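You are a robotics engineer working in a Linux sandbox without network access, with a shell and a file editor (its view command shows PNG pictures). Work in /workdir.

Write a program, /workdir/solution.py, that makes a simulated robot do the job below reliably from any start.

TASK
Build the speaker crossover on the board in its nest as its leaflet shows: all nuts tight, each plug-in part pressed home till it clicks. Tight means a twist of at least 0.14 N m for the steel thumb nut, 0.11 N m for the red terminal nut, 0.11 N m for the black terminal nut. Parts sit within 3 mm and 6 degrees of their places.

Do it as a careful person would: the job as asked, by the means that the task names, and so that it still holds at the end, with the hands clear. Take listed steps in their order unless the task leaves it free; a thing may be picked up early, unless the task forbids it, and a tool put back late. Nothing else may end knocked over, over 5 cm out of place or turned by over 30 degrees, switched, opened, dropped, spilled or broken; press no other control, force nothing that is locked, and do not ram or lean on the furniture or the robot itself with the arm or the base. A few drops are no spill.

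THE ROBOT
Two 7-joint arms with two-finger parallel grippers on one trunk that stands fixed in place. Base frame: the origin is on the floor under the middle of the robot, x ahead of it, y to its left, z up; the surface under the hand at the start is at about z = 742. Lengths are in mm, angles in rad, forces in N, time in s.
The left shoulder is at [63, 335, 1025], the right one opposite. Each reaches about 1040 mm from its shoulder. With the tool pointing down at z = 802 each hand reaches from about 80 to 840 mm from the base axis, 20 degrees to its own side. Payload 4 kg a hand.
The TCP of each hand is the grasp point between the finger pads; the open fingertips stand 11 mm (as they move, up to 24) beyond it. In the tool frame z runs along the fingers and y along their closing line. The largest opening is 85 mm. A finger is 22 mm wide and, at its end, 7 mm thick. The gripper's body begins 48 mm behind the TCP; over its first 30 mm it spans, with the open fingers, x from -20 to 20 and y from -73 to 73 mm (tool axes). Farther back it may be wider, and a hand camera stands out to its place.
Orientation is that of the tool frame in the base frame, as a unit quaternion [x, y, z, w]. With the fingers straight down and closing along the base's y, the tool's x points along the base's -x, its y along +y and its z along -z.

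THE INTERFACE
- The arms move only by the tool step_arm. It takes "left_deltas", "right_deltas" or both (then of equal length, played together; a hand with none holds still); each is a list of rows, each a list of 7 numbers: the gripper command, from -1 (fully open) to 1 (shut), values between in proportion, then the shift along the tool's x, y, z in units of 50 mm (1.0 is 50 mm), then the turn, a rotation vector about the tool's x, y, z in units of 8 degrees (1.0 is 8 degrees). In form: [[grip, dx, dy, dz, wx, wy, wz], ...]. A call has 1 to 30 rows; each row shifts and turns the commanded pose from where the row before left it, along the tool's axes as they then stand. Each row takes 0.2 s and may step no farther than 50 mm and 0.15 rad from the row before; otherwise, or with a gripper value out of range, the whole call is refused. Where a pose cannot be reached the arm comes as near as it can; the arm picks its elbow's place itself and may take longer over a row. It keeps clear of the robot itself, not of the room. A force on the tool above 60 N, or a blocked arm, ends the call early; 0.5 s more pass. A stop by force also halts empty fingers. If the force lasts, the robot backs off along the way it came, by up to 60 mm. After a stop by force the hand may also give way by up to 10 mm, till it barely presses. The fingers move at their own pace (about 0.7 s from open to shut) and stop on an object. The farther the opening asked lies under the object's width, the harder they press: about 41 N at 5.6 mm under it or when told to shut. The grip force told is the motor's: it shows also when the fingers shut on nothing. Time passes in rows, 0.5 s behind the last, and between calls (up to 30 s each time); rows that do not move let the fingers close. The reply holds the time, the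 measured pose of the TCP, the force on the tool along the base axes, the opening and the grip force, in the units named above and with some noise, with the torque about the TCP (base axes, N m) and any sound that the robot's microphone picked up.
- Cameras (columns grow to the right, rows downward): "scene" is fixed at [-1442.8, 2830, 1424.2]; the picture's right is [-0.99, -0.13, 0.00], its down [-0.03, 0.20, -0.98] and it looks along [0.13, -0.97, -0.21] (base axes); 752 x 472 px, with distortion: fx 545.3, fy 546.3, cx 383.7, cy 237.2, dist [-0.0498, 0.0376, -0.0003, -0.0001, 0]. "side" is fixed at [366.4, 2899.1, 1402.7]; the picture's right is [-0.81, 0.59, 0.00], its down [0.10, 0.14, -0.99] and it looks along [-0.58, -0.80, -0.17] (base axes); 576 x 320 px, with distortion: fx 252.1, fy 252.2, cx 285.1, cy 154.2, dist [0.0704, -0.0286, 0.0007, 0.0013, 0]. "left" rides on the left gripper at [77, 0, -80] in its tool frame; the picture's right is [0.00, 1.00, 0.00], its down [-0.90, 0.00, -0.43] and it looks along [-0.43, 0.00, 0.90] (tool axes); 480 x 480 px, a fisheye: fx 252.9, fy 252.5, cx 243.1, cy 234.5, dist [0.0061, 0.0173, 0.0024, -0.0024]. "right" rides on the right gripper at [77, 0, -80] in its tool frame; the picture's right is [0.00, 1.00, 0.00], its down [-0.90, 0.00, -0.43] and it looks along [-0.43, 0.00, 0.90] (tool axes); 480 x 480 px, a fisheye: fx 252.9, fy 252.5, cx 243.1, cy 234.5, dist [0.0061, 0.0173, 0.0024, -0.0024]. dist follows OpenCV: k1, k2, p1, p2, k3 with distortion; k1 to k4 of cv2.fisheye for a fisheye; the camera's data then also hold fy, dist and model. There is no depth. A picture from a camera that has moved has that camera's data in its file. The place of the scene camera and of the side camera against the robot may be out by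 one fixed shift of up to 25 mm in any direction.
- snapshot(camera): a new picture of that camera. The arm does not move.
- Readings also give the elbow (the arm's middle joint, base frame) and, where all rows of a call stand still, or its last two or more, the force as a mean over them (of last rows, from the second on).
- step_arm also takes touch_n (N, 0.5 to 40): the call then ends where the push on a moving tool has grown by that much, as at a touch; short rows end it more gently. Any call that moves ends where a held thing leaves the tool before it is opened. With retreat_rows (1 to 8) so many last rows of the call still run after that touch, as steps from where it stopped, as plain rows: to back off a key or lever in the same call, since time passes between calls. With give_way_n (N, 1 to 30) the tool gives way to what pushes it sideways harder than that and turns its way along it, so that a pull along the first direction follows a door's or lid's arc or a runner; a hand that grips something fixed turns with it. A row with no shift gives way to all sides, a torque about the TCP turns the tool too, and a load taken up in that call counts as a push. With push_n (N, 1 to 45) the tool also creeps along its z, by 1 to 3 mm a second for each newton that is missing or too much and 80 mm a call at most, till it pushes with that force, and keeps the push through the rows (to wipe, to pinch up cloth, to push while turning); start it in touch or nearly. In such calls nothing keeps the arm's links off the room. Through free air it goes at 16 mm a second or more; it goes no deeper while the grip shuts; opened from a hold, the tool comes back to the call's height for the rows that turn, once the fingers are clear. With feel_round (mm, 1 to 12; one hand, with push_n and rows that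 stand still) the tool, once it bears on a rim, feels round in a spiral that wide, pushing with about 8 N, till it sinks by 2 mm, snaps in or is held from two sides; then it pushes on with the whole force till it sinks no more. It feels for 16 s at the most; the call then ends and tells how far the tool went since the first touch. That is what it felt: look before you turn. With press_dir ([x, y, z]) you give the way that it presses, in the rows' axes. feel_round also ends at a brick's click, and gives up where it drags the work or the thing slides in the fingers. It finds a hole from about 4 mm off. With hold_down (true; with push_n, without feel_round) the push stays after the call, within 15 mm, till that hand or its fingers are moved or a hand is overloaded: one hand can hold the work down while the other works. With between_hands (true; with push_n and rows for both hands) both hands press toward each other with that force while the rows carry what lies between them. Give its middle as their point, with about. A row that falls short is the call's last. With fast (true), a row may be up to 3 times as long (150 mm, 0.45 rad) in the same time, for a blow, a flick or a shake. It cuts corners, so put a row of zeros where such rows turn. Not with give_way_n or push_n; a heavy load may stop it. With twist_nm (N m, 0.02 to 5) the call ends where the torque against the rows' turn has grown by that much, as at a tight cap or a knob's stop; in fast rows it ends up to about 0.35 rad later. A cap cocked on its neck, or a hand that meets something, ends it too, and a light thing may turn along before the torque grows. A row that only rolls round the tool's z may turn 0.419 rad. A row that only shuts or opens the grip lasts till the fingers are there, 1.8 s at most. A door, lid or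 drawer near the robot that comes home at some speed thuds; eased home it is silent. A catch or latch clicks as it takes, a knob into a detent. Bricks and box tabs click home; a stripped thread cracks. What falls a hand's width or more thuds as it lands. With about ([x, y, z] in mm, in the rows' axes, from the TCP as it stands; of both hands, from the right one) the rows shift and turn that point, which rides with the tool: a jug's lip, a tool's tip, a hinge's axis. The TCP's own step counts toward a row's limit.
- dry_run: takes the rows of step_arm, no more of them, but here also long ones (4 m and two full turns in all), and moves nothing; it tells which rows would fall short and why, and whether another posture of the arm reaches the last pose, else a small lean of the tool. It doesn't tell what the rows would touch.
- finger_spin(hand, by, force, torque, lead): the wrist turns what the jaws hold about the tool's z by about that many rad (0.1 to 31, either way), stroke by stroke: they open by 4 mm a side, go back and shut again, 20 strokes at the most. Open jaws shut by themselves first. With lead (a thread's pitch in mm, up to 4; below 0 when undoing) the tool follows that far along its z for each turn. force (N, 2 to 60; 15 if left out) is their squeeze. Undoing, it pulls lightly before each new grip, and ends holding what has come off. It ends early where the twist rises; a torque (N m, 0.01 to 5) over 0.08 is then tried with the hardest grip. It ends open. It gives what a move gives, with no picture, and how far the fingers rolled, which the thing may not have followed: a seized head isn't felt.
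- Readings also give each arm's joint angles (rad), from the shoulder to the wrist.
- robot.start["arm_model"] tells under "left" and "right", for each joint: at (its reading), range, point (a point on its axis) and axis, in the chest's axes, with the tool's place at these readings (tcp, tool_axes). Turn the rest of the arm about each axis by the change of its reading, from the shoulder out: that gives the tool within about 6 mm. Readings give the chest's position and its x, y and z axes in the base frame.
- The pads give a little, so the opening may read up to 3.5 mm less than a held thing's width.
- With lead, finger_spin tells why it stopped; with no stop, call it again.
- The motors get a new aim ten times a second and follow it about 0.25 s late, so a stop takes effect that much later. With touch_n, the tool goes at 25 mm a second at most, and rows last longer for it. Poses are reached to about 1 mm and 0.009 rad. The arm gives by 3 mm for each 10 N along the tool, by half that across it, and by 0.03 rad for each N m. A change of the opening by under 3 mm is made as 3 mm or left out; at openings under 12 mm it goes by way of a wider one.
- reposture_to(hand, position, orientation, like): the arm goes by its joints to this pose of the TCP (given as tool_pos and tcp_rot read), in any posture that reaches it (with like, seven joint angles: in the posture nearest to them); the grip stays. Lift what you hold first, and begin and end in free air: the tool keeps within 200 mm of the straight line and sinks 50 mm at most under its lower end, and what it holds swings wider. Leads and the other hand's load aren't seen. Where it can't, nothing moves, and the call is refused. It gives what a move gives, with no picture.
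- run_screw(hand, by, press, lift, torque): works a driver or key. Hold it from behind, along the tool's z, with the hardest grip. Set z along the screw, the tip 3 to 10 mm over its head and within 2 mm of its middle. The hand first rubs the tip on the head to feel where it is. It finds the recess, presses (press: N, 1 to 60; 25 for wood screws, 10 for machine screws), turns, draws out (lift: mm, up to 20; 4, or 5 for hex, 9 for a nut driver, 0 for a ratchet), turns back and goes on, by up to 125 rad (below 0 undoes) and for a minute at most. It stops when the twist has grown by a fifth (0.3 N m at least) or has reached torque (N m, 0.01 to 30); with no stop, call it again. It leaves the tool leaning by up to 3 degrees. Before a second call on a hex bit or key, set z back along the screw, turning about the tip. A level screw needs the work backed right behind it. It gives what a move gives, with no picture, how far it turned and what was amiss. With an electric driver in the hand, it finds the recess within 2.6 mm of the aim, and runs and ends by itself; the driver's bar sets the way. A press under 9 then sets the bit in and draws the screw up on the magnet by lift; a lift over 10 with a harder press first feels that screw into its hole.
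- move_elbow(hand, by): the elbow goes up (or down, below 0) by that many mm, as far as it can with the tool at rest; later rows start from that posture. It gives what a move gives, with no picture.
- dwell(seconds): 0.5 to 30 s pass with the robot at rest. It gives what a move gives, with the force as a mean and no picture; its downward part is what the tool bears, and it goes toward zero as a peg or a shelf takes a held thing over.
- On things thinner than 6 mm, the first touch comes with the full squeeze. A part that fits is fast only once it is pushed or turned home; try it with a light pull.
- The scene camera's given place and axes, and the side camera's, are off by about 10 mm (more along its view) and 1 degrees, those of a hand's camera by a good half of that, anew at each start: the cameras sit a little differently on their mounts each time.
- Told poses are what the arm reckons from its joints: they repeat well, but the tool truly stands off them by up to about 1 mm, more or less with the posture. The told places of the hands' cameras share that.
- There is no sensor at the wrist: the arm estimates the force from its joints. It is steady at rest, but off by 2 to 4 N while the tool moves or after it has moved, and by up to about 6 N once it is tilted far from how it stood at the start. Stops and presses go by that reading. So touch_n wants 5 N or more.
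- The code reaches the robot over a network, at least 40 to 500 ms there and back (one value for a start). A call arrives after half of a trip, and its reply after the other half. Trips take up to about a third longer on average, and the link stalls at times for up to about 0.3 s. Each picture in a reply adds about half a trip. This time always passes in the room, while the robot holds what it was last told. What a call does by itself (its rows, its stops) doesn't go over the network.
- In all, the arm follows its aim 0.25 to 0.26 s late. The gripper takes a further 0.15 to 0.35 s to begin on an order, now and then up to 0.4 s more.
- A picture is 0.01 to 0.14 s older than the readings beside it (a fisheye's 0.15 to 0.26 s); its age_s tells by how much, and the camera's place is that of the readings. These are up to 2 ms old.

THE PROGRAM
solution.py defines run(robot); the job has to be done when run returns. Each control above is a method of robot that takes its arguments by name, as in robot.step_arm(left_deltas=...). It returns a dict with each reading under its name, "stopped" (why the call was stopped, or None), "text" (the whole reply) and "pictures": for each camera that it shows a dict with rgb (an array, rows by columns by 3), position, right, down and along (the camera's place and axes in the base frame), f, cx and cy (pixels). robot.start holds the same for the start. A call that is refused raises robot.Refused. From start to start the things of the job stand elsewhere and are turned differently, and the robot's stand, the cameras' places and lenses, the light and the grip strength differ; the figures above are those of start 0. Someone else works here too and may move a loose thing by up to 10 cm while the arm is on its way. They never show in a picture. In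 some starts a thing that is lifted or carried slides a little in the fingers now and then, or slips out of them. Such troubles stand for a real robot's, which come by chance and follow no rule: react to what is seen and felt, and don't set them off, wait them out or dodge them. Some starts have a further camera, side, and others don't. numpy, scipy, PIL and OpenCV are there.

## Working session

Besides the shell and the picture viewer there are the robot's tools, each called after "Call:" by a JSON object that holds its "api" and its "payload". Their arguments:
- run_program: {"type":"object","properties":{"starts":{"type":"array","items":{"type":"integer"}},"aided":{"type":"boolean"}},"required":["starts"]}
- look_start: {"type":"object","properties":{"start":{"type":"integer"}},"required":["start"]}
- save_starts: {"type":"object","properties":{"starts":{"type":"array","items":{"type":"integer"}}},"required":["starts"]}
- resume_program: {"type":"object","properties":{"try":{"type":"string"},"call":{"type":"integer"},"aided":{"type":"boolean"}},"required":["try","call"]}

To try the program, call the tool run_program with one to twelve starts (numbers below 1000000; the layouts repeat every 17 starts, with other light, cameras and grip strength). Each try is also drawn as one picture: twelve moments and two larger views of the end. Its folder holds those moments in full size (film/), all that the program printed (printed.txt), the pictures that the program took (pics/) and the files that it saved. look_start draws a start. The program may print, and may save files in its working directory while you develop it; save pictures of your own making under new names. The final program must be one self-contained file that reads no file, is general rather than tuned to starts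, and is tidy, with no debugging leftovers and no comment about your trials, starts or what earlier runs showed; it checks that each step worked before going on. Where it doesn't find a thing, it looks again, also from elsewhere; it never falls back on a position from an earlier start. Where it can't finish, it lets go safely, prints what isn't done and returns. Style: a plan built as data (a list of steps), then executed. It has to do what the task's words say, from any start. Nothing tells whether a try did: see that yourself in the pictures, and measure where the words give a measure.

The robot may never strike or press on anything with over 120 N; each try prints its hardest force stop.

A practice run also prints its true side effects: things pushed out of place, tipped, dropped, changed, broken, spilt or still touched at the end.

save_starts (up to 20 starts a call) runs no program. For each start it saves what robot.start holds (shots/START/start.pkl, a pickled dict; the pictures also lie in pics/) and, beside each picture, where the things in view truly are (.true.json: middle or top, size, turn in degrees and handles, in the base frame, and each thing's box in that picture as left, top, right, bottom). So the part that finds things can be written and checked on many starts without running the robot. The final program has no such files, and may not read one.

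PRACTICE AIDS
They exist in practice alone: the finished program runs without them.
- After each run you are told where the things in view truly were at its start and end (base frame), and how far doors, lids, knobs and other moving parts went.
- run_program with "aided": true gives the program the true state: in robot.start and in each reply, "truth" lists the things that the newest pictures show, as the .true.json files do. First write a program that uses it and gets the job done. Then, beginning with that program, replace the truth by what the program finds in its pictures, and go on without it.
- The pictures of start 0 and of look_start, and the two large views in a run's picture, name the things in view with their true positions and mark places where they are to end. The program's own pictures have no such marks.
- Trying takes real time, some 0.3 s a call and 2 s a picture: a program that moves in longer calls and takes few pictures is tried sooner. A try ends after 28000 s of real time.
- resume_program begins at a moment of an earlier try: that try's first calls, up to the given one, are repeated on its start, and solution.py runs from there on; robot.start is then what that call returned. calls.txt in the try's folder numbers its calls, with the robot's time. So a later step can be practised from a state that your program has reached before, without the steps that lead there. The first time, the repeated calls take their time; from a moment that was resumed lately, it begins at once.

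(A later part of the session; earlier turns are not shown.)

```bash
cd /workdir && cat src/55_bench.py
```

```text
# ------------------------------------------------------------------ the workplace


NEST = Solid.spanning((-99, -144, -60), (99, 144, 5))
NEST_PLATE = Solid.spanning((-96, -141, -60), (96, 141, -8))
BOARD = Solid.spanning((-85, -130, -60), (85, 130, 0))
BENCH_TOP = Solid.spanning((-375, -463, -60), (400, 1500, BENCH_LEVEL))
MAT = Solid.spanning((MAT_EDGE, -MAT_HALF_WIDTH, -60), (400, 1500, MAT_LEVEL))
GREY_MAT = Solid.spanning((MAT_EDGE - 5, MAT_HALF_WIDTH - 5, -60), (400, 1500, MAT_LEVEL + 5))
# What stands round the nest, in the board's frame, with some room to spare.
FURNITURE = [BENCH_TOP, MAT, NEST_PLATE.grown(2), BOARD.grown(2),
             *(Solid.spanning((98 * x, 143 * y, -20), (62 * x, 107 * y, 4)) for x in (-1, 1) for y in (-1, 1)),
             *(Solid(frame((step.x, step.y, 0)), np.r_[step.kind.half[[1, 0]] + SOCKET_WALL + 1, 5.5]) for step in SOCKETS),
             Solid.spanning((-1500, -900, -760), (900, -457, 1500)),
             Solid.spanning((370, -900, -760), (900, 1500, 1500)),
             Solid.spanning((-1500, -900, -760), (-505, -60, 1500)),
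             Solid.spanning((-130, 420, -60), (115, 1500, 0)),
             Solid.spanning((-150, 528, -60), (115, 1500, 70)),
             Solid.spanning((210, 533, -60), (400, 1500, 260))]
ROBOT_STAND = Solid.spanning((-200, -450, 0), (160, 450, 880))
HOVER = 80.0        # of the empty fingers over the board
CARRY = 32.0        # of a carried part over the bench
LETTING_GO = 9.0


def on_mat(points):
    """Which points of the board's frame are over the mat."""
    return (points[..., 0] > MAT_EDGE) & (points[..., 1] > -MAT_HALF_WIDTH)


class Bench:
    """What is known of the board, the leaflet and the parts."""

    def __init__(self, board):
        self.board = board
        self.leaflet = LEAFLET.grown(np.array([0, 150, 0])).within(leaflet_frame(board, 150, 0, 0))
        self.loose = []
        self.suspects = []      # room to keep out of round a part that is yet to be made out
        self.blocked = []       # spots where something was felt to lie
        self.done = []

    def place_of(self, step, bottom):
        """The frame of a step's part, its label facing the robot, with its underside at a height over the board."""
        return self.board @ frame((step.x, step.y, bottom + step.kind.half[2]), turn((0, 0, -90)))

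    def level(self, position):
        """The height of the mat or the bare bench at a place."""
        return self.board[2, 3] + np.where(on_mat(apply(inverse(self.board), position)), MAT_LEVEL, BENCH_LEVEL)

    def lies_flat(self, solid):
        return np.ptp(self.level(solid.grown(1).skin(15))) == 0

    def settled(self, part):
        """The part exactly level on the bench, if it is nearly so; else None."""
        axes = part.levelled()
        level = frame((*part.frame[:2, 3], self.level(part.frame[:3, 3]) + abs(axes[2]) @ part.kind.half), axes)
        lean = max(angle_between(*pair) for pair in [*zip(axes.T, part.frame[:3, :3].T)][2 * part.kind.round:])
        near = abs(level[2, 3] - part.frame[2, 3]) < 3 and lean < 7
        return Part(part.kind, level) if near and self.lies_flat(part.solid) else None

    def unaccounted(self):
        """The kinds of the parts that are neither on the board nor known to lie somewhere."""
        kinds = [step.kind for step in PLAN if step not in self.done]
        for part in self.loose:
            kinds.remove(part.kind)
        return kinds

    def parts(self, but=None):
        """The solids of the parts that are on the board or known to lie about."""
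        return ([Part(step.kind, self.place_of(step, step.seat)).solid for step in self.done]
                + [part.solid for part in self.loose if part is not but])

    def things(self, but=None):
        """The same, and the studs and terminal posts."""
        studs = [Solid.spanning((step.x - radius, step.y - radius, 0), (step.x + radius, step.y + radius, top), round=True)
                 for step in PLAN if step.action == "screw"
                 for radius, top in [(3, step.entry)] + [(7, step.seat)] * (step.kind is not THUMB_NUT)]
        return [stud.within(self.board) for stud in studs] + self.parts(but)

    def screens(self, but=None):
        """What may hide a part."""
        return [*(solid.within(self.board) for solid in (BENCH_TOP, NEST_PLATE, BOARD)), self.leaflet, *self.parts(but)]

    def unrest(self, part):
        """How far a part, were it there, would be sunk into other things or hang in the air."""
        points = part.skin(4)
        sunk = -min(solid.gaps(points).min() for solid in [MAT.within(self.board), *self.screens()])
        return max(sunk - 1, min(solid.gaps(points).min() for solid in self.obstacles()) - 1, 0)

    def obstacles(self, but=None, margin=3):
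        return ([solid.within(self.board) for solid in FURNITURE] + [ROBOT_STAND, self.leaflet.grown(2)] + self.suspects
                + [solid.grown(margin) for solid in self.things(but)])

    def hover_over(self, tool):
        return lifted(tool, max(0, self.board[2, 3] + HOVER - apply(tool, (0, 0, 24))[2]))


# ------------------------------------------------------------------ planning moves and grasps


@dataclass
class Hold:
    """How a part sits in the hand."""

    kind: Kind
    frame: np.ndarray
    width: float
    opening: float
    hindered: bool = False     # whether it has met something early on its way down

    @property
    def solid(self):
        return Solid(self.frame, self.kind.half, self.kind.round)


@dataclass
class Visit:
    """A frame for the tool, and the frame and joints from which it is reached straight down."""

    tool: np.ndarray
    hover: np.ndarray
    joints: np.ndarray


@dataclass
class Move:
    """A part taken up, and where it is set down again unless it is ready to be mounted."""

    hold: Hold
    take: Visit
    put: Visit = None

    @property
    def taken(self):
        return Part(self.hold.kind, self.take.tool @ self.hold.frame)


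def closing_lines(part, slope=0.15):
    """The lines along which jaws can close on a part, if nearly level, with the part's width along each."""
    lines = [(side * axis, width) for axis, width in zip(part.frame[:3, :3].T, part.kind.size) for side in (1, -1)]
    if part.kind.round:
        lines[:4] = [(part.frame[:3, :3] @ outward, part.kind.size[1]) for outward in circle(0, 1, 36)[1]]
    least = min(abs(line[2]) for line, _ in lines)
    return sorted((one for one in lines if abs(one[0][2]) < least + slope), key=lambda one: round(abs(one[0][2]), 1))


def diagonals(part):
    """The same from corner to corner, for a box that can't be reached otherwise."""
    sides = [] if part.kind.round else closing_lines(part)
    corners = [one * length + other * width for (one, length), (other, width) in itertools.combinations(sides, 2)
               if abs(one @ other) < 0.5]
    return [(unit(corner), np.linalg.norm(corner) - 0.8) for corner in corners]


def grasp(part, axes, width, floors, aside):
    """The tool's frame for a grasp whose fingertips keep their distance from some of the part's faces.

    `floors` holds that distance with the direction, seen from the part's middle, of each such face.
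    """
    tip = axes @ (aside, 0, 8)
    for distance, way in floors:
        most = part.reach(way) - distance - FINGER_HALF_WIDTH * abs(way @ axes[:, 0])
        tip -= way * max(0, tip @ way - most)
    return frame(part.frame[:3, 3] + tip - fingertip(width) * axes[:, 2], axes)


def hold_after(part, tool, width, opening):
    """How the part will sit once the jaws have centred it and, unless they meet its corners, squared it."""
    held = inverse(tool) @ part.frame
    axes = held[:3, :3]
    if part.kind.round:
        level = np.array([0, 1.0, 0]) if width == part.kind.size[1] else np.cross((0, 1, 0), tool[2, :3])
        axes = axes @ turn(UP * (heading(level @ axes) - 90))
    axes = squared(axes, np.array([0, 1.0, 0])) if width in part.kind.size else axes
    return Hold(part.kind, frame(held[:3, 3] * (1, 0, 1), axes), width, opening)


def has_purchase(hold, overlap):
    """Whether both pads bear on the part inside their rims, and by at least so much behind their tips."""
    points = Part(hold.kind, hold.frame).skin(2)
    covered = (abs(points[:, 0]) < FINGER_HALF_WIDTH - 1.5) & (points[:, 2] < fingertip(hold.width) - overlap)
    return all((covered & (side * points[:, 1] > (side * points[:, 1]).max() - 0.5)).any() for side in (1, -1))


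def can_be_set_level(move):
    """Whether the hand keeps off the bench when it sets the part down level."""
    hold, axes = move.hold, move.taken.levelled()
    tool = frame((BENCH_LEVEL + abs(axes[2]) @ hold.kind.half) * UP, axes) @ inverse(hold.frame)
    return all(hand_is_clear(tool, opening, [BENCH_TOP]) for opening in (hold.opening, hold.width))


@dataclass(frozen=True)
class Leeway:
    """What the planner may resort to in order to get a part into the hand."""

    shifts: int                         # how often the part may be set down without being turned
    least_bend: float = ELBOW_BARELY_BENT
    tight: bool = False                 # whether the jaws may go in with little room, and well off the part's middle
    by_corners: bool = False
    overlap: float = 4.5                # of the fingertips and the part, at the least


LEEWAYS = [Leeway(0, ELBOW_AT_EASE), Leeway(1, ELBOW_AT_EASE), Leeway(1), Leeway(2), Leeway(1, tight=True),
           *(Leeway(1, tight=True, by_corners=True, overlap=overlap) for overlap in (4.5, 3, 2))]


class Planner:
    """Finds postures, routes and grasps that keep hand and arm clear of everything."""

    def __init__(self, chain, bench):
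        self.chain = chain
        self.bench = bench
        self.patience = 0
        self.leeway = LEEWAYS[0]
        self.hub = chain.posture(frame(apply(bench.board, (-90, 40, 200)), hand_axes(180)), 0)

    def posture_is_clear(self, joints, opening, solids, load=None):
        tool, links = self.chain.links(joints)
        return (is_clear(links, LINK_RADIUS, solids) and hand_is_clear(tool, opening, solids)
                and (load is None or is_clear(apply(tool, load.skin(15)), 8, solids)))

    def line_is_clear(self, start, end, opening, solids, load=None):
        count = int(abs(end - start) @ (16, 16, 10, 12, 8, 8, 5)) + 3
        return all(self.posture_is_clear(joints, opening, solids, load)
                   for joints in np.linspace(start, end, count)[1:-1])

    def hub_for(self, joints):
        return np.r_[self.hub[:6], joints[6]]

    def way_out(self, joints, opening, solids, load=None):
        """Clear postures that lead from this one to the hub, backing out first if need be; or None."""
        tool = self.chain.forward(joints)[0]
        for back in (0, 100, 200):
            way = [joints, self.chain.settle(joints, tool @ frame((0, 0, -back)))]
            if self.chain.comfortable(way[1]):
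                way.append(self.hub_for(way[1]))
                if all(self.line_is_clear(*leg, opening, solids, load) for leg in zip(way, way[1:])):
                    return way
        return None

    def route(self, start, end, opening, solids, load=None):
        """The postures to go through on the way from one posture to another, the latter included."""
        if self.line_is_clear(start, end, opening, solids, load):
            return [end]
        out, back = (self.way_out(joints, opening, solids, load) or [joints, self.hub_for(joints)] for joints in (start, end))
        way, stops = out[1:] + back[::-1], [start]
        while way:
            skip = next((index for index in range(len(way) - 1, 0, -1)
                         if self.line_is_clear(stops[-1], way[index], opening, solids, load)), 0)
            stops.append(way[skip])
            way = way[skip + 1:]
        return stops[1:]

    def in_pieces(self, way):
        """Postures along a way, so close together that the robot has no leeway between them."""
        postures = [way[0]]
        for start, end in zip(way, way[1:]):
            count = int(max(abs(end - start) / (0.12, 0.15, 0.3, 0.25, 0.4, 0.4, 0.7))) + 1
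            postures.extend(np.linspace(start, end, count + 1)[1:])
        return postures

    def low_way(self, corners, hold, solids):
        """Postures along a way, bent so that the held part goes straight and no higher than it has to; or None."""
        middle, load = hold.frame[:3, 3], hold.solid.skin(15)
        postures, tools = corners[:1], [self.chain.forward(corners[0])[0]]
        for leg in zip(corners, corners[1:]):
            pieces = self.in_pieces(leg)
            bowed = [self.chain.forward(joints)[0] for joints in pieces]
            places = np.linspace(apply(bowed[0], middle), apply(bowed[-1], middle), len(bowed))
            tools += [frame(place - tool[:3, :3] @ middle, tool[:3, :3]) for tool, place in zip(bowed, places)][1:]
            postures += pieces[1:]

        def passes(path, lift):
            return all(hand_is_clear(lifted(tool, lift - 8), hold.width, solids)
                       and is_clear(apply(lifted(tool, lift - 8), load), 4, solids) for tool in path)

        paths = [[start, *frames_between(start, end, 15)] for start, end in zip(tools, tools[1:])]
        lifts = [next((lift for lift in range(0, 130, 10) if passes(path, lift)), 130) for path in paths]
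        way = [self.chain.settle(joints, lifted(tool, lift))
               for joints, tool, lift in zip(postures, tools, np.maximum([0, *lifts], [*lifts, 0]))]
        legs = list(zip(way, way[1:]))
        if (all(map(self.chain.comfortable, way)) and all(abs(end - start).max() < 0.9 for start, end in legs)
                and all(self.line_is_clear(*leg, hold.width, solids, hold.solid) for leg in legs)):
            return way[lifts[0] == 0:]
        return None

    def carrying(self, start, visit, height, hold):
        """The postures that bring a held part over a visit's frame, to that height at the least."""
        solids = self.bench.obstacles(margin=6)
        goal = lifted(visit.tool, height)
        end = self.chain.settle(visit.joints, goal)
        ways = [[start, end]]
        for shift in ((0, 0, 0), (0, 70, 0), (70, 0, 0), (70, 70, 0)):
            if (level := self.chain.posture(frame(goal[:3, 3] + shift, hand_axes(180)), 0)) is not None:
                ways.append([start, np.r_[level[:6], start[6]], np.r_[level[:6], end[6]], end])
        for corners in ways:
            if way := self.low_way(corners, hold, solids):
                return way
        note('high way')  #dev
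        above = self.chain.settle(start, self.bench.hover_over(self.chain.forward(start)[0]))
        above = start if above is None else above
        return self.in_pieces([above, *self.route(above, visit.joints, hold.width, solids, hold.solid)])

    def visit(self, tool, openings, solids, hover=None, least_bend=0):
        """A clear way to the tool's frame for the jaws at these openings, or None."""
        hover = self.bench.hover_over(tool) if hover is None else hover
        path = frames_between(hover, tool, 12)
        if not all(hand_is_clear(goal, opening, solids) for goal in path[::-1] for opening in openings):
            return None
        for swing in (0, 0.45, -0.45, 0.9, -0.9):
            joints = self.chain.posture(hover, swing)
            below = None if joints is None else self.chain.follow(joints, path)
            if (below and all(one[3] > least_bend and is_clear(self.chain.links(one)[1], LINK_RADIUS, solids)
                              for one in (joints, below[-1]))
                    and self.way_out(joints, max(openings), solids)):
                return Visit(tool, hover, joints)
        return None

    def takes(self, part, choices, solids, spares=(16, LETTING_GO)):
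        """The moves that take the part, for choices of (line, width, tilt, floors, aside)."""
        for spare, (line, width, tilt, floors, aside) in itertools.product(spares, choices):
            tool = grasp(part, hand_axes(heading(line) - 90, tilt), width, floors, aside)
            hold = hold_after(part, tool, width, round(2 * part.reach(tool[:3, 1])) + spare)
            if (has_purchase(hold, self.leeway.overlap)
                    and (visit := self.visit(tool, (hold.opening, width), solids, least_bend=self.leeway.least_bend))):
                yield Move(hold, visit)

    def mounting_move(self, part, solids):
        """An upright grasp from which the part can go on the board."""
        kind = part.kind
        if part.turns_to_go or not self.bench.settled(part):
            return None
        choices = [(line, width, 0, [(kind.size[2] - kind.grip_depth, -UP)], 0) for line, width in closing_lines(part)
                   if kind.round or abs(line @ part.frame[:3, 1]) > 0.9]
        return next(self.takes(part, sorted(choices, key=lambda choice: choice[0][1]), solids), None)

    def free_spots(self, part):
        """Places with room round them, where the arm moves at ease; the best first."""
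        places = apply(self.bench.board, plane_grid((-240, -300), (101, 301), 20, 0).reshape(-1, 3))
        places[:, 2] = self.bench.level(places)
        room = np.min([solid.gaps(places + 12 * UP) for solid in self.bench.obstacles(part)[2:]], 0)
        reach = np.linalg.norm((places - self.chain.shoulder)[:, :2], axis=1)
        merit = np.minimum(room, 80) - 0.3 * abs(reach - 480) - 0.08 * np.linalg.norm(places - part.frame[:3, 3], axis=1)
        spots = []
        for index in np.argsort(-merit):
            if (room[index] > part.kind.half.max() + 18 and len(spots) < 8
                    and all(np.linalg.norm(places[index] - spot) > 70 for spot in spots + self.bench.blocked)
                    and self.bench.lies_flat(Solid(frame(places[index]), np.full(3, part.kind.half.max() + 12)))):
                spots.append(places[index])
        return spots

    def puts(self, hold, axes, spots, solids):
        """The ways to set a held part down with its axes like these but for the heading, and how it then lies."""
        height = abs(axes[2]) @ hold.kind.half
        for spot, yaw in itertools.product(spots, range(0, 360, 20)):
            lying = frame(spot + height * UP, turn((0, 0, yaw)) @ axes)
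            if visit := self.visit(lying @ inverse(hold.frame), (hold.opening, hold.width), solids):
                yield visit, Part(hold.kind, lying)

    def turning_moves(self, part, solids):
        """The moves that turn a part a quarter towards upright, with the axes it gets."""
        for tilt, (line, width) in itertools.product((-38, 52, -32, 58, -44, 46), closing_lines(part)):
            tipping = turn(-np.sign(tilt) * 90 * unit(line * (1, 1, 0)))
            if Part(part.kind, frame(axes=part.levelled(tipping))).turns_to_go == part.turns_to_go - 1:
                choice = (line, width, tilt, [(2.5, -UP), (2.5, -UP @ tipping)], 0)
                for move in itertools.islice(self.takes(part, [choice], solids), 1):
                    yield move, move.taken.levelled(tipping)

    def shifting_moves(self, part, solids, tight):
        """The moves that only shift a part; in a tight place also with less room and off its middle."""
        lines = closing_lines(part, 0.5 if tight else 0.15)
        tilts, asides = (0, 15, -15, 28, -28, 40, 52), (0, 4, -4, 8, -8, 12, -12) if tight else (0, 5, -5)
        floors = (2, 4.5, 5.8, 10, 15, 20) if tight or not self.bench.settled(part) else (2,)
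        corners = diagonals(part) * self.leeway.by_corners
        for aside, tilt, (line, width) in [*itertools.product(asides, tilts, lines), *itertools.product(asides, tilts, corners)]:
            choices = [(line, width, tilt, [(floor, -UP)], aside) for floor in floors]
            moves = self.takes(part, choices, solids, (6,) if tight else (16, LETTING_GO))
            for move in itertools.islice(filter(can_be_set_level, moves), 1):
                yield move, move.taken.levelled()

    def first_move(self, part, original, shifts, tight=False):
        """The first of the moves that bring a part into the hand upright, with so many shifts at most."""
        solids = self.bench.obstacles(original)
        if move := self.mounting_move(part, solids):
            return move
        options = [(self.turning_moves(part, solids), shifts)] * (part.turns_to_go > 0)
        options += [(self.shifting_moves(part, self.bench.obstacles(original, 1.5) if tight else solids, tight), shifts - 1)]
        for moves, shifts_left in options[:None if shifts else -1]:
            spots = self.free_spots(original)
            for move, axes in itertools.islice(moves, 4):
                for put, after in itertools.islice(self.puts(move.hold, axes, spots, solids), 12):
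                    self.patience -= 1
                    if self.patience < 0:
                        return None
                    if self.first_move(after, original, shifts_left):
                        return Move(move.hold, move.take, put)
        return None

    def next_move(self, part):
        """The simplest way to begin with a part; or None."""
        for leeway in LEEWAYS:
            self.patience, self.leeway = 200, leeway
            if move := self.first_move(part, part, leeway.shifts, leeway.tight):
                return move
        return None

    def setting_down(self, hold, axes):
        """A visit that leaves a held part, with its axes like these, at a free spot; or None."""
        spots = self.free_spots(Part(hold.kind, self.bench.board))
        return next((visit for visit, _ in self.puts(hold, axes, spots, self.bench.obstacles())), None)

    def mounting(self, step, hold):
        """A visit that brings a held part home; or None."""
        place, solids = self.bench.place_of(step, step.seat), self.bench.obstacles(margin=0.5)
        yaw = heading(-(place @ inverse(hold.frame))[:, 0])
        for spin in np.array([180, 210, 150, 270, 90]) - yaw if step.kind.round else (0, 180):
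            tool = place @ nudge((0, 0, 0, 0, 0, spin)) @ inverse(hold.frame)
            if visit := self.visit(tool, (hold.width + LETTING_GO,), solids):
                return visit
        return None

    def vantage(self, point, yaw, tilt, spot):
        """A place for the open hand with a point at that spot of the tool's frame, or as nearly so as can be; or None."""
        solids = self.bench.obstacles()
        for side, back, lean in itertools.product((0, 180, 90, -90), (0, 25, 60), (0, 15, -15)):
            axes = hand_axes(yaw + side, tilt + lean)
            tool = frame(point - axes @ (spot + back * unit(spot - CAMERA_MOUNT[:3, 3])), axes)
            if visit := self.visit(tool, (FULL_OPENING,), solids, hover=tool):
                return visit
        return None
```

```bash
cd /workdir && cat src/70_job.py
```

```text
# ------------------------------------------------------------------ doing the job

# Where the hand goes to look for the board: the TCP in the base frame.
LOOKOUTS = [(560, -450, 980), (480, -300, 1020), (480, -600, 1020), (620, -450, 1050)]
# Pictures to take: the point looked at in the board's frame, the hand's yaw and tilt, and the point in the tool's frame.
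BOARD_TOUR = [((0, 0, 0), yaw, tilt, (40, 0, 115)) for yaw, tilt in
              ((0, -25), (90, 20), (90, -20), (270, 20), (270, -20), (180, 20), (180, -5))]
BENCH_TOUR = [((x, y, 0), 180, 8, (40, 0, 185))
              for x, ys in ((160, (270, -20, -290)), (-30, (-290, -20, 270)), (-200, (270, -20, -290))) for y in ys]
BENCH_CORNERS = np.array([(-375, -463), (400, 420)])
# A part that has found its stud or socket sinks by itself to less than this above its seat.
CAUGHT = {"slide": 2.5, "screw": 8.0, "plug": 3.5}
# A part that was felt or heard to go home must also be seen less than this above its seat.
HOME = {"slide": 2.0, "screw": 2.0, "plug": 7.0}
# Shares of a part's outline that lie on edges of a picture.
CLEARLY_SEEN, BARELY_SEEN = 0.58, 0.35
TWIST_TO_SPARE = 0.07
ATTEMPTS = 8


class Lost(Trouble):
    """A loose part is not where it was seen."""


class Builder:
    """Carries out the steps of the plan and checks each of them."""

    def __init__(self, robot):
        self.arm = Arm(robot)
        self.bench = None
        self.planner = None
        self.hold = None
        self.clue = None        # where a missing part was last
        self.inspected = None   # the part that was last made out from all sides

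    # ---- getting about

    def must(self, worked):
        """Gives up the attempt if a move was stopped or the held part is gone."""
        if self.hold and self.arm.opening < self.hold.width - 4:
            kind, self.hold, self.clue = self.hold.kind, None, self.arm.tool[:3, 3]
            raise Trouble(f"the {kind.name} slipped out")
        if not worked:
            raise Trouble(f"the arm did not get there ({self.arm.stopped})")

    def rise(self):
        """Takes the hand straight up to where it is clear of the parts."""
        hover = self.bench.hover_over(self.arm.tool)
        if self.arm.height_over(hover) < -2:
            self.must(self.arm.slide(hover, 15) or self.arm.height_over(hover) > -15)

    def travel(self, joints):
        for stop in self.planner.route(self.arm.joints, joints, self.arm.opening, self.bench.obstacles()):
            self.must(self.arm.swing(stop))

    def carry(self, visit, height):
        """Brings the held part to that height over a visit's frame, on a way from which it can't fall far."""
        for stop in self.planner.carrying(self.arm.joints, visit, height, self.hold):
            self.sabotage()  #dev
            self.must(self.arm.swing(stop))

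    # ---- looking

    def tour(self, stops):
        """Takes a picture at each stop that the hand can get to."""
        self.arm.jaws(FULL_OPENING)
        views = []
        for point, yaw, tilt, spot in stops:
            if visit := self.planner.vantage(apply(self.bench.board, point), yaw, tilt, spot):
                self.travel(visit.joints)
                views.append(self.arm.look())
        return views

    def survey(self, lookout):
        """Finds the board from a lookout, then measures it and what lies round it; tells whether that worked."""
        if self.planner:
            self.travel(self.arm.chain.home)
        self.must(self.arm.slide(frame(lookout, hand_axes(0, -10)), 40))
        if (board := spot_board(self.arm.look())) is None:
            return False
        self.bench = bench = Bench(board)
        self.planner = Planner(self.arm.chain, bench)
        close, wide = self.tour(BOARD_TOUR), self.tour(BENCH_TOUR)
        board, mount_error, support = calibrate(close, wide, board)
        note('board', board[:3, 3], heading(board[:, 0]), support)  #dev
        if support < 0.6:
            return False
        bench.board, self.arm.mount_error = board, mount_error
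        bench.leaflet = find_leaflet(wide, board)
        bench.loose = find_parts(wide, bench.unaccounted(), bench, *BENCH_CORNERS, any_stance=False)
        for part in self.bench.loose: note('found', part)  #dev
        return True

    def get_ready(self):
        self.arm.park_other_arm()
        if not any(map(self.survey, LOOKOUTS)):
            raise Trouble("the board is not to be seen")

    def inspect(self, kind, place):
        """Looks at a place from all sides; the part of that kind that lies there, or None."""
        point = apply(inverse(self.bench.board), place)
        self.bench.suspects = [Solid(frame(place), np.linalg.norm(kind.half) + np.array([10, 10, 8]), round=True)]
        try:
            views = self.tour([(point, yaw, -15, (-5, 0, 50)) for yaw in (45, 135, 225, 315)] + [(point, 180, 12, (40, 0, 60))])
        finally:
            self.bench.suspects = []
        if len(views) < 3:
            return None
        part, merit = fit_anywhere(views, kind, place, self.bench)
        note('inspected', kind.name, place, part, merit, fit_anywhere.stats, truth=part, bench=self.bench)  #dev
        return (self.bench.settled(part) or part) if merit > 0.5 else None

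    def search(self, step):
        """Looks for a step's part: round the place where it was last, then all over the bench from two sides."""
        bench, kind, tours = self.bench, step.kind, []
        if self.clue is not None:
            middle = apply(inverse(bench.board), self.clue)[:2]
            point = (*np.clip(middle, (-220, -340), (170, 300)), 0)
            at_home = [bench.place_of(step, step.seat + 2)[:3, 3]] * bool(np.hypot(*middle - (step.x, step.y)) < 30)
            tours.append(([(point, yaw, -10, (25, 0, 130)) for yaw in (270, 180, 90, 0)],
                          np.clip([middle - 160, middle + 160], *BENCH_CORNERS), at_home))
        tours += [([(point, yaw + side, tilt, spot) for point, yaw, tilt, spot in BENCH_TOUR], BENCH_CORNERS, [])
                  for side in (0, 90)]
        for stops, corners, hunches in tours:
            views = self.tour(stops)
            outlined = [part.frame[:3, 3] for part in find_parts(views, [kind], bench, *corners, any_stance=True)]
            for place in outlined + colour_spots(views, kind, bench, *corners)[:3] + hunches:
                note('search', kind.name, len(outlined), place, colour_spots.bulk[:4], np.array(corners).ravel(), bench=bench)  #dev
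                if part := self.inspect(kind, place):
                    self.inspected = part
                    bench.loose.insert(0, part)
                    return part
        raise Trouble(f"the {kind.name} is not to be found")

    def see_again(self, part):
        """Updates a loose part's frame from a new picture; tells how well the picture bears it out."""
        view, screens = self.arm.look(), self.bench.screens(part)[1:]
        seen, support = fit_resting([view], part, self.bench, screens, (7, 4, 2))
        note('see', seen, round(support, 2), six_between(part.frame, seen.frame), truth=seen)  #dev
        if support > CLEARLY_SEEN:
            part.frame = seen.frame
            part.backwards += legibility(view, part.turned(0, 180), screens) - legibility(view, part, screens)
        return support

    def see_board(self, view, step, screen):
        """The shift of the board round a step's place, as this picture shows it past the step's part."""
        board = self.bench.board
        outline = board_outline(view, board, [solid.grown(1) for solid in [*self.bench.things(), screen]], self.bench.done)
        outline = outline.only(np.hypot(*(outline.points[:, :2] - (step.x, step.y)).T) < 110)
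        place = board @ frame((step.x, step.y, 0))

        def shift(six):
            return place @ nudge(six) @ inverse(place)

        change, support = fit_outlines([view], [outline], lambda view, six: inverse(view.camera) @ shift(six) @ board,
                                       (1, 1, 0.5, 0, 0, 0.3), (4, 2, 2))
        note('local', change, round(support, 2), len(outline.points))  #dev
        return shift(change * (support > 0.5))

    def see_hold(self, view):
        """Checks in a picture that the held part has not slid in the fingers."""
        hold = self.hold
        across = np.cross((0, 1, 0), unit((hold.frame - CAMERA_MOUNT)[:3, 3]))

        def seen(view, change):
            return inverse(view.camera) @ view.tool @ moved(hold.frame, np.r_[change[0] * across + (0, change[1], 0), 0, change[2], 0])

        outline = part_outline(view, Part(hold.kind, view.tool @ hold.frame))
        (slide, aside, pitch), support = fit_outlines([view], [outline], seen, (3, 0.5, 3), (6, 3, 2))
        note('hold', slide, aside, pitch, support, truth=Part(hold.kind, view.tool @ hold.frame))  #dev
        if support < 0.4 or abs(slide) > 1.6 or abs(pitch) > 6:
            raise Trouble(f"the {hold.kind.name} has slid in the fingers")
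        hold.frame[1, 3] = aside

    def see_mounted(self, view, step):
        """The height of a step's part over its seat; None if the picture doesn't show it at its place."""
        home = self.bench.place_of(step, step.seat)
        home = self.see_board(view, step, Part(step.kind, home).solid) @ home
        fits = [fit_part([view], Part(step.kind, lifted(home, height)), [NEST.within(self.bench.board)],
                         (0.4, 0.4, 2, 1, 1, 1), (3, 2)) for height in np.arange(0, CAUGHT[step.action] + 1, 3)]
        part, support = max(fits, key=lambda fit: fit[1])
        note('mounted', six_between(home, part.frame), support, colour_misfit([view], part, self.bench), truth=part)  #dev
        return part.frame[2, 3] - home[2, 3] if support > 0.45 else None

    # ---- handling loose parts

    def take(self, part, move):
        """Grasps a part and lifts it; False if it is too far from where the move expects it."""
        arm, planned, sure = self.arm, part.frame, part is self.inspected
        arm.jaws(move.hold.opening)
        self.travel(move.take.joints)

        def grasp_now():
            twist = 0 if part.kind.round and abs(planned[2, 2]) > 0.9 else heading((part.frame @ inverse(planned))[:, 0])
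            return frame(part.frame[:3, 3], turn((0, 0, twist))) @ frame(-planned[:3, 3]) @ move.take.tool

        if self.see_again(part) < CLEARLY_SEEN and not sure:
            raise Lost
        if abs(six_between(move.take.tool, grasp_now())).max() > 5:
            return False
        self.must(arm.slide(lifted(grasp_now(), 45), 20))
        if not arm.slide(lifted(grasp_now(), 7), 5, touch_n=12) or (self.see_again(part) < BARELY_SEEN and not sure):
            raise Lost
        arm.slide(grasp_now(), 2, touch_n=8)
        arm.jaws(0)
        if abs(arm.opening - move.hold.width + 0.3) > 1.3:
            arm.jaws(move.hold.opening)
            raise Lost
        self.hold = hold_after(part, arm.tool, move.hold.width, move.hold.opening)
        note('backwards', part.backwards, not move.put)  #dev
        if part.backwards > 0 and not move.put:
            self.hold.frame = self.hold.frame @ nudge((0, 0, 0, 0, 0, 180))
        self.bench.loose.remove(part)
        self.must(arm.slide(lifted(arm.tool, CARRY), 16))
        return True

    def release(self, opening):
        self.must(True)
        self.hold = None
        self.arm.jaws(opening)

    def put(self, visit, lying):
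        """Sets the held part down so that it lies like this. If it touches early at two spots, it hangs low in the fingers."""
        tool = frame(lying[:3, 3] - visit.tool[:3, :3] @ self.hold.frame[:3, 3], visit.tool[:3, :3])
        self.carry(visit, CARRY)
        height = self.arm.lower(tool)
        self.must(True)
        if height > 7 and not self.hold.hindered:
            self.hold.hindered = True
            self.bench.blocked.append(lying[:3, 3])
            raise Trouble(f"something is in the way of the {self.hold.kind.name}")
        part = Part(self.hold.kind, lifted(self.arm.tool @ self.hold.frame, -height))
        self.release(self.hold.opening)
        self.bench.loose.insert(0, part)
        self.see_again(part)
        self.rise()

    def fetch(self, step):
        """Gets a step's part into the hand, upright; by way of a free spot if need be."""
        kind = step.kind
        for _ in range(12):
            if kind in self.bench.unaccounted():
                self.search(step)
            part = next(one for one in self.bench.loose if one.kind is kind)
            if not (move := self.planner.next_move(part)):
                raise Trouble(f"the {kind.name} is out of reach")
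            note('move', part, move.hold.width, move.take.joints, move.put and move.put.joints)  #dev
            try:
                if self.take(part, move):
                    if not move.put:
                        return
                    self.put(move.put, move.put.tool @ move.hold.frame)
            except Lost:
                note('lost')  #dev
                self.bench.loose.remove(part)
                self.clue = part.frame[:3, 3]
                self.rise()
        raise Trouble(f"the {kind.name} could not be taken")

    def free_hand(self):
        """Backs off, and sets down what the hand still holds."""
        self.rise()
        if self.hold:
            axes = Part(self.hold.kind, self.arm.tool @ self.hold.frame).levelled()
            if not (visit := self.planner.setting_down(self.hold, axes)):
                raise Trouble(f"there is no room to put the {self.hold.kind.name} down")
            self.put(visit, visit.tool @ self.hold.frame)

    # ---- mounting parts

    def reach_over(self, part, depth, opening):
        """The tool's frame, upright at its present yaw, with the fingertips so deep below a part's top."""
        height = part.kind.half[2] - depth + fingertip(opening)
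        return lifted(frame(part.frame[:3, 3], squared(self.arm.tool[:3, :3], UP)), height)

    def grip_on(self, part, height):
        """Brings the open jaws round a part that stands so high over its seat."""
        kind = part.kind
        self.must(self.arm.slide(lifted(self.reach_over(part, kind.grip_depth, kind.size[1]), height), 4, touch_n=10))

    def set_on(self, step, visit):
        """Brings the held part onto its stud or into its socket; returns it as it is to be, and its height over that."""
        arm, planned, above = self.arm, visit.tool @ self.hold.frame, step.entry - step.seat + 15
        arm.clicked = False
        self.carry(visit, above)
        for _ in range(2):
            self.must(arm.slide(lifted(visit.tool, above), 15))
            view = arm.look()
            self.see_hold(view)
            home = Part(step.kind, self.see_board(view, step, self.hold.solid.within(view.tool)) @ planned)
            tool = home.frame @ inverse(self.hold.frame)
            for height in (8, 4, 2):
                self.must(arm.slide(lifted(tool, step.entry - step.seat + height), 2, touch_n=10))
            note('lined up', six_between(tool, arm.tool))  #dev
            if arm.lower(tool) > CAUGHT[step.action]:
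                note('MISSED', six_between(tool, arm.tool))  #dev
                self.must(True)
                arm.press([10], feel_round=2.5)
            note('set on', six_between(tool, arm.tool))  #dev
            self.must(True)
            if arm.height_over(tool) < CAUGHT[step.action] and np.hypot(*six_between(tool, arm.tool)[:2]) < 4:
                return home, arm.height_over(tool)
        raise Trouble(f"the {step.kind.name} does not go on")

    def slide(self, step, home, height):
        """Pushes a coil or disc down its stud, if it has not gone down by itself."""
        if not self.hold:
            self.arm.jaws(0)
            self.arm.press([12])
        return True

    def screw(self, step, home, height):
        """Spins a nut down until, twice running, the twist rises to more than it has to be."""
        arm, tight = self.arm, 0
        for _ in range(8):
            self.release(step.kind.size[1] + LETTING_GO)
            self.grip_on(home, max(0, height))
            tight = tight + 1 if arm.spin(1 if tight else 16, step.twist + TWIST_TO_SPARE) else 0
            note('spun', arm.tool[:3, 3] - self.reach_over(home, step.kind.grip_depth, step.kind.size[1])[:3, 3], tight)  #dev
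            if tight == 2 or arm.opening < step.kind.size[1] - 4:
                break
            height -= THREAD_PITCH * arm.reply["fingers rolled"] / (2 * np.pi)
        return tight == 2

    def plug(self, step, home, height):
        """Presses a part home till it clicks: in the grip, or else harder with the shut fingers on its top."""
        arm = self.arm
        if self.hold:
            arm.press([18, 30])
        if arm.clicked and self.hold:
            return True
        self.release(step.kind.size[1] + LETTING_GO)
        top = self.reach_over(home, 0, 0)
        self.must(arm.slide(lifted(top, 12), 8))
        arm.jaws(0)
        arm.lower(top)
        note('on top', arm.height_over(top))  #dev
        arm.press([35, 45, 45])
        note('pressed', arm.clicked, arm.height_over(top))  #dev
        self.must(arm.slide(lifted(top, 8), 4))
        return arm.clicked

    def recover(self, step):
        """Searches for a step's part. If it is at its place, returns it as it is to be, and its height over that."""
        self.rise()
        part, place = self.search(step), self.bench.place_of(step, step.seat)
        shift = (part.frame - place)[:3, 3]
        if np.hypot(*shift[:2]) > 2.5 or shift[2] > CAUGHT[step.action] or part.frame[2, 2] < 0.99:
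            return None, None
        note('AT HOME', shift)  #dev
        self.bench.loose.remove(part)
        return Part(step.kind, frame(place[:3, 3] + shift * (1, 1, 0), place[:3, :3])), shift[2]

    def do(self, step):
        """Carries out a step and checks it; after a mishap it takes the step up where it stands."""
        arm, kind, visit, height, self.clue = self.arm, step.kind, None, None, None
        for _ in range(ATTEMPTS):
            try:
                self.free_hand()
                if visit and height is None and kind in self.bench.unaccounted():
                    home, height = self.recover(step)
                if height is None:
                    self.fetch(step)
                    if not (visit := self.planner.mounting(step, self.hold)):
                        raise Trouble(f"there is no room for the hand at the {kind.name}'s place")
                    home, height = self.set_on(step, visit)
                else:
                    arm.jaws(kind.size[1] + LETTING_GO)
                    self.travel(visit.joints)
                    self.grip_on(home, max(0, height))
                felt_home = getattr(self, step.action)(step, home, height)
                self.release(kind.size[1] + LETTING_GO)
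                self.must(arm.slide(self.reach_over(home, -15, kind.size[1]), 8))
                height, self.clue = self.see_mounted(arm.look(), step), home.frame[:3, 3]
                if step.action == "plug" and not felt_home:
                    height = None
                if height is None:
                    home, height = self.recover(step)
                if felt_home and height is not None and height < HOME[step.action]:
                    self.bench.done.append(step)
                    return
                raise Trouble(f"the {kind.name} is not home")
            except Trouble as trouble:
                note('TROUBLE', trouble)  #dev
                reason = trouble
        raise reason

    def finish(self):
        """Leaves the hand empty and open, well over the bench."""
        if self.planner:
            self.free_hand()
            self.arm.jaws(FULL_OPENING)
            self.travel(self.planner.hub_for(self.arm.joints))

    def sabotage(self): pass  #dev


def run(robot):
    robot = record(robot)  #dev
    builder, to_do = Builder(robot), list(PLAN)
    try:
        builder.get_ready()
        while to_do:
            note('STEP', len(PLAN) - len(to_do), to_do[0].kind.name)  #dev
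            builder.do(to_do[0])
            to_do.pop(0)
    except Exception as trouble:    # whatever it was, the hand still has to let go safely
        note(__import__('traceback').format_exc())  #dev
        print(f"Stopped: {trouble}")
    for _ in range(3):
        try:
            builder.finish()
            break
        except Exception as trouble:
            print(f"While letting go: {trouble}")
    print("Not done: " + ", ".join(f"{step.action} {step.kind.name}" for step in to_do) if to_do else "All parts are on.")
    robot.save()  #dev
```

```bash
cd /workdir && cat src/35_stray.py; cat tmp/t605.py tmp/t605b.py tmp/t_fuse.py; diff tmp/src_017/55_bench.py src/55_bench.py | head -150
```

```text
# ------------------------------------------------------------------ seeing a part that has fallen


def colour_likelihood(colours, usual):
    """The log likelihood of colours on a surface, in any shade or glare."""
    usual = np.array(usual, float)
    spread = 0.25 ** 2 * np.outer(usual, usual) + 18 ** 2 + 5 ** 2 * np.eye(3)
    gaps = colours - 0.85 * usual - 8
    return -((gaps @ np.linalg.inv(spread) * gaps).sum(-1) + np.log(np.linalg.det(spread))) / 2


def colour_map(view, kind, bench):
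    """For each pixel, from -1 to 1, how much more it looks like a kind of part than like the background."""
    colours = np.where(view.rgb > 248, 255, np.minimum(view.rgb * white_balance(view, bench), 255))
    own, other = (np.max([colour_likelihood(colours, usual) for usual in group], 0)
                  for group in ([kind.colour, kind.other_colour or kind.colour], [BOARD_COLOUR, MAT_COLOUR, BENCH_COLOUR]))
    return np.tanh((own - np.maximum(other, -14)) / 2).astype(np.float32)


def likeness(view, image, solid):
    """The mean of a colour map over a solid."""
    return view.sample(view.project(solid.grown(-2).skin(5)), image).mean()


def colour_spots(views, kind, bench, low, high):
    """The places between two corners of the board's frame where the pictures show a kind's colour; the best first."""
    step, solids = 4.0, bench.screens()
    grid = np.stack([plane_grid(low, high, step, z) for z in np.arange(BENCH_LEVEL + 3, 60, step)])
    free = (grid[..., 2] < BENCH_LEVEL + max(kind.size)) | (NEST.gaps(grid * (1, 1, 0)) < 10)
    grid = apply(bench.board, grid)
    for solid in solids:
        free[free] = solid.gaps(grid[free]) > 1
    votes, count = np.zeros((2, *free.shape))
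    for view in views:
        image = colour_map(view, kind, bench)
        lookalikes = [solid for solid in bench.things() if likeness(view, image, solid) > -0.4]
        for layer, cells in enumerate(free & (np.linalg.norm(grid - view.eye, axis=-1) < 380)):
            points = grid[layer][cells]
            behind = view.eye + (points - view.eye) * (view.eye[2] - bench.level(view.eye)) / (view.eye[2] - points[:, 2:])
            telling = (view.shows(points, solids) & view.shows(behind, [bench.leaflet, GREY_MAT.within(bench.board), *lookalikes])
                       & (BENCH_TOP.within(bench.board).gaps(behind) < 3))
            votes[layer][cells] += telling * view.sample(view.project(grid[layer]), image)[cells][:, 0]
            count[layer][cells] += telling
    filled = np.clip(2 * votes / (count + 0.5) - 0.6, 0, 1) * (count > 1)
    bulk = ndimage.gaussian_filter(filled, np.cbrt(np.prod(kind.size)) / step / 4, mode="constant")
    peaks = (bulk == ndimage.maximum_filter(bulk, 7)) & (bulk > 0.15)
    colour_spots.bulk = -np.sort(-bulk[peaks])  #dev
    return list(grid[peaks][np.argsort(-bulk[peaks])])


def edge_matcher(view, middle, shifts, radius):
    """A function that tells how well a part at `middle` fits the picture's edges after each of the shifts."""
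    distance = np.linalg.norm(middle - view.eye)
    axes = Rotation.align_vectors([middle - view.eye], [UP])[0].as_matrix()
    cells = np.rint(shifts @ axes[:, :2]).astype(int)
    reach, radius = abs(cells).max(), int(1.3 * radius)
    half = reach + radius + 8
    field = edge_field([view], frame(middle, axes) @ frame((-half, -half, 0)), (2 * half, 2 * half), ())
    maps = [cv2.dilate(np.maximum(0, -(field * np.exp(-2j * angle)).real), np.ones((3, 3)))
            for angle in np.arange(8) * np.pi / 8]
    windows = np.lib.stride_tricks.sliding_window_view(np.float32(maps) ** 2, (2 * reach + 1,) * 2, (1, 2))

    def fits(part):
        outline = part_edges(view, part)
        points, along = (vectors @ part.frame[:3, :3].T @ axes for vectors in (outline.points, outline.along))
        rows, columns = np.rint(points[:, :2] / (1 + points[:, 2:] / distance)).astype(int).T + half - reach
        directions = np.rint(np.arctan2(along[:, 1], along[:, 0]) * 8 / np.pi).astype(int) % 8
        return windows[directions, rows, columns].mean(0)[tuple(cells.T + reach)]

    return fits


def fit_anywhere(views, kind, middle, bench):
    """The part that lies near a place, however it is turned, and how well the pictures bear it out."""
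    solids, images = bench.screens(), [colour_map(view, kind, bench) for view in views]
    shifts = np.array(list(itertools.product(np.linspace(-1, 1, 17), repeat=3))) * (8 + 0.4 * kind.half.max())
    promise = sum(view.sample(view.project(middle + shifts), cv2.GaussianBlur(image, (0, 0), 5))[:, 0]
                  for view, image in zip(views, images))
    promise = 0.15 * promise - np.any([solid.gaps(middle + shifts) < kind.half.min() - 3 for solid in solids], 0)
    matchers = [edge_matcher(view, middle, shifts, np.linalg.norm(kind.half)) for view in views]
    guesses = []
    for angles in itertools.product(range(0, 360, 15), range(0, 181 if kind.foot else 91, 15),
                                    [0] if kind.round else range(0, 180, 15)):
        if angles[1] % 180 or not angles[0]:
            axes = Rotation.from_euler("ZXZ", angles, degrees=True).as_matrix()
            scores = promise + sum(fits(Part(kind, frame(middle, axes))) for fits in matchers)
            guesses.append((scores.max(), Part(kind, frame(middle + shifts[scores.argmax()], axes))))
    results = []
    for _, part in sorted(guesses, key=lambda guess: -guess[0])[:20]:
        for reaches in ((5, 3), (3, 2)):
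            part, support = fit_part(views, part, solids[1:], (3, 3, 3, 8, 8, 8), reaches)
        colour = np.mean([likeness(view, image, part.solid) for view, image in zip(views, images)])
        results.append((part, support + 0.2 * min(colour, 0.5) - 0.05 * bench.unrest(part)))
        part.stats = (support, colour, bench.unrest(part))  #dev
    fit_anywhere.results = results  #dev
    part, merit = max(results, key=lambda result: result[1])
    fit_anywhere.stats = np.array(part.stats)  #dev
    return read_print(views, part, solids[1:]), merit
exec(open('/workdir/dev/data.py').read())
run='018_start605'; R=[r for r in records(run) if r[1]=='search' and r[2] is DISC]; n=R[-18][0] if len(R)>17 else R[0][0]
S=snaps(run,0,10**6); L=log_of(run); print([r[0] for r in R][:6])
n0=[r[0] for r in R if len(r[4].done)==7][0]; bench=[r[4] for r in R if r[0]==n0][0]
V=last_views(run,n0,13)[:4]; P=np.array([577,-483,767.])
row=[crop(v,P,mm=45,size=300) for v in V]
def cm(v):
    import copy; w=copy.copy(v); w.rgb=np.repeat((colour_map(v,DISC,bench)[...,None]+1)*127,3,2); return w
row2=[crop(cm(v),P,mm=45,size=300) for v in V]
run='018_start595'; n=[r[0] for r in records(run) if r[1]=='inspected'][-1]; W=last_views(run,n,11)
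row3=[crop(v,(692,-865,745),mm=50,size=300) for v in (W[0],W[1],W[-2],W[-1])]
run='018_start596'; W=last_views(run,704,4)
row4=[crop(v,(350,-318,745),mm=50,size=300) for v in W]
cv2.imwrite('tmp/a.png',np.vstack([np.hstack(r) for r in (row,row2,row3,row4)])[:,:,::-1])
exec(open('/workdir/dev/data.py').read())
run='018_start605'; r=[r for r in records(run) if r[0]==449][0]; bench=r[4]
for v in last_views(run,449,13)[:4]:
    pts=circle((577,-483,771),9,12)[0]; c=np.median(v.colours(pts),0); wb=white_balance(v,bench)
    print(c,wb,c*wb,[colour_likelihood(c*wb,u).round(1) for u in (DISC.colour,GLEAM,BOARD_COLOUR,MAT_COLOUR,BENCH_COLOUR)], np.median(v.colours(apply(bench.board,plane_grid((15,-60),(25,60),4,0).reshape(-1,3))),0)*wb)
import sys;sys.path.insert(0,'/workdir/dev')
from data import *
def show(ch,b,p):
    pl=Planner(ch,b); t=time.time(); mv=pl.next_move(p)
    print(p.kind.name,p.frame[:3,3].round(),mv and (pl.leeway,round(mv.hold.width,1),mv.hold.opening,'tilt',round(angle_between(mv.take.tool[:3,2],-UP)),(mv.hold.frame[:3,3]-(0,0,fingertip(mv.hold.width))).round(1),mv.take.joints.round(2)),round(time.time()-t))
ch,b=layout(0)
for step in PLAN[:17]: b.loose.remove(next(p for p in b.loose if p.kind is step.kind)); b.done.append(step)
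p=next(p for p in b.loose if p.kind is FUSE); show(ch,b,p)
p.frame=frame((694.6,-882.5,745)+b.board[:3,3]*0,turn((0,0,-16))@p.frame[:3,:3]); show(ch,b,p)
for n,what,kind,args,b in records('018_start596'):
    if what=='inspected' and kind is DISC:
        p=b.settled(Part(DISC,frame(args[0])))
        if p: b.loose.append(p); show(layout(596%17)[0],b,p)
4a5,6
> NEST_PLATE = Solid.spanning((-96, -141, -60), (96, 141, -8))
> BOARD = Solid.spanning((-85, -130, -60), (85, 130, 0))
9,11c11,12
< FURNITURE = [BENCH_TOP, MAT,
<              Solid.spanning((-99, -144, -60), (99, 144, 2)),
<              *(Solid.spanning((99 * x, 144 * y, 0), (66 * x, 111 * y, 5)) for x in (-1, 1) for y in (-1, 1)),
---
> FURNITURE = [BENCH_TOP, MAT, NEST_PLATE.grown(2), BOARD.grown(2),
>              *(Solid.spanning((98 * x, 143 * y, -20), (62 * x, 107 * y, 4)) for x in (-1, 1) for y in (-1, 1)),
81c82
<         return [BENCH_TOP.within(self.board), NEST.grown(-4).within(self.board), self.leaflet, *self.parts(but)]
---
>         return [*(solid.within(self.board) for solid in (BENCH_TOP, NEST_PLATE, BOARD)), self.leaflet, *self.parts(but)]
177,178c178,179
< def has_purchase(hold):
<     """Whether both pads bear on the part well inside their rims."""
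---
> def has_purchase(hold, overlap):
>     """Whether both pads bear on the part inside their rims, and by at least so much behind their tips."""
180c181
<     covered = (abs(points[:, 0]) < FINGER_HALF_WIDTH - 1.5) & (points[:, 2] < fingertip(hold.width) - 3)
---
>     covered = (abs(points[:, 0]) < FINGER_HALF_WIDTH - 1.5) & (points[:, 2] < fingertip(hold.width) - overlap)
183a185,206
> def can_be_set_level(move):
>     """Whether the hand keeps off the bench when it sets the part down level."""
>     hold, axes = move.hold, move.taken.levelled()
>     tool = frame((BENCH_LEVEL + abs(axes[2]) @ hold.kind.half) * UP, axes) @ inverse(hold.frame)
>     return all(hand_is_clear(tool, opening, [BENCH_TOP]) for opening in (hold.opening, hold.width))
> 
> 
> @dataclass(frozen=True)
> class Leeway:
>     """What the planner may resort to in order to get a part into the hand."""
> 
>     shifts: int                         # how often the part may be set down without being turned
>     least_bend: float = ELBOW_BARELY_BENT
>     tight: bool = False                 # whether the jaws may go in with little room, and well off the part's middle
>     by_corners: bool = False
>     overlap: float = 4.5                # of the fingertips and the part, at the least
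> 
> 
> LEEWAYS = [Leeway(0, ELBOW_AT_EASE), Leeway(1, ELBOW_AT_EASE), Leeway(1), Leeway(2), Leeway(1, tight=True),
>            *(Leeway(1, tight=True, by_corners=True, overlap=overlap) for overlap in (4.5, 3, 2))]
> 
> 
191c214
<         self.least_bend = ELBOW_AT_EASE     # of the elbow, when a part is taken
---
>         self.leeway = LEEWAYS[0]
301c324,325
<             if has_purchase(hold) and (visit := self.visit(tool, (hold.opening, width), solids, least_bend=self.least_bend)):
---
>             if (has_purchase(hold, self.leeway.overlap)
>                     and (visit := self.visit(tool, (hold.opening, width), solids, least_bend=self.leeway.least_bend))):
348,351c372,375
<         tilts, asides = (0, 15, -15, 28, -28, 40, 52), (0, 4, -4, 8, -8, 12, -12) if tight else (0,)
<         floors = (2.5, 6, 10, 15, 20) if tight or not self.bench.settled(part) else (2.5,)
<         for aside, tilt, (line, width) in [*itertools.product(asides, tilts, lines),
<                                            *itertools.product([0], tilts, diagonals(part))]:
---
>         tilts, asides = (0, 15, -15, 28, -28, 40, 52), (0, 4, -4, 8, -8, 12, -12) if tight else (0, 5, -5)
>         floors = (2, 4.5, 5.8, 10, 15, 20) if tight or not self.bench.settled(part) else (2,)
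>         corners = diagonals(part) * self.leeway.by_corners
>         for aside, tilt, (line, width) in [*itertools.product(asides, tilts, lines), *itertools.product(asides, tilts, corners)]:
353c377,378
<             for move in itertools.islice(self.takes(part, choices, solids, (6,) if tight else (16, LETTING_GO)), 1):
---
>             moves = self.takes(part, choices, solids, (6,) if tight else (16, LETTING_GO))
>             for move in itertools.islice(filter(can_be_set_level, moves), 1):
376,379c401,403
<         for shifts, tight, bend in ((0, False, ELBOW_AT_EASE), (1, False, ELBOW_AT_EASE),
<                                     (1, False, ELBOW_BARELY_BENT), (2, False, ELBOW_BARELY_BENT), (1, True, ELBOW_BARELY_BENT)):
<             self.patience, self.least_bend = 200, bend
<             if move := self.first_move(part, part, shifts, tight):
---
>         for leeway in LEEWAYS:
>             self.patience, self.leeway = 200, leeway
>             if move := self.first_move(part, part, leeway.shifts, leeway.tight):
```

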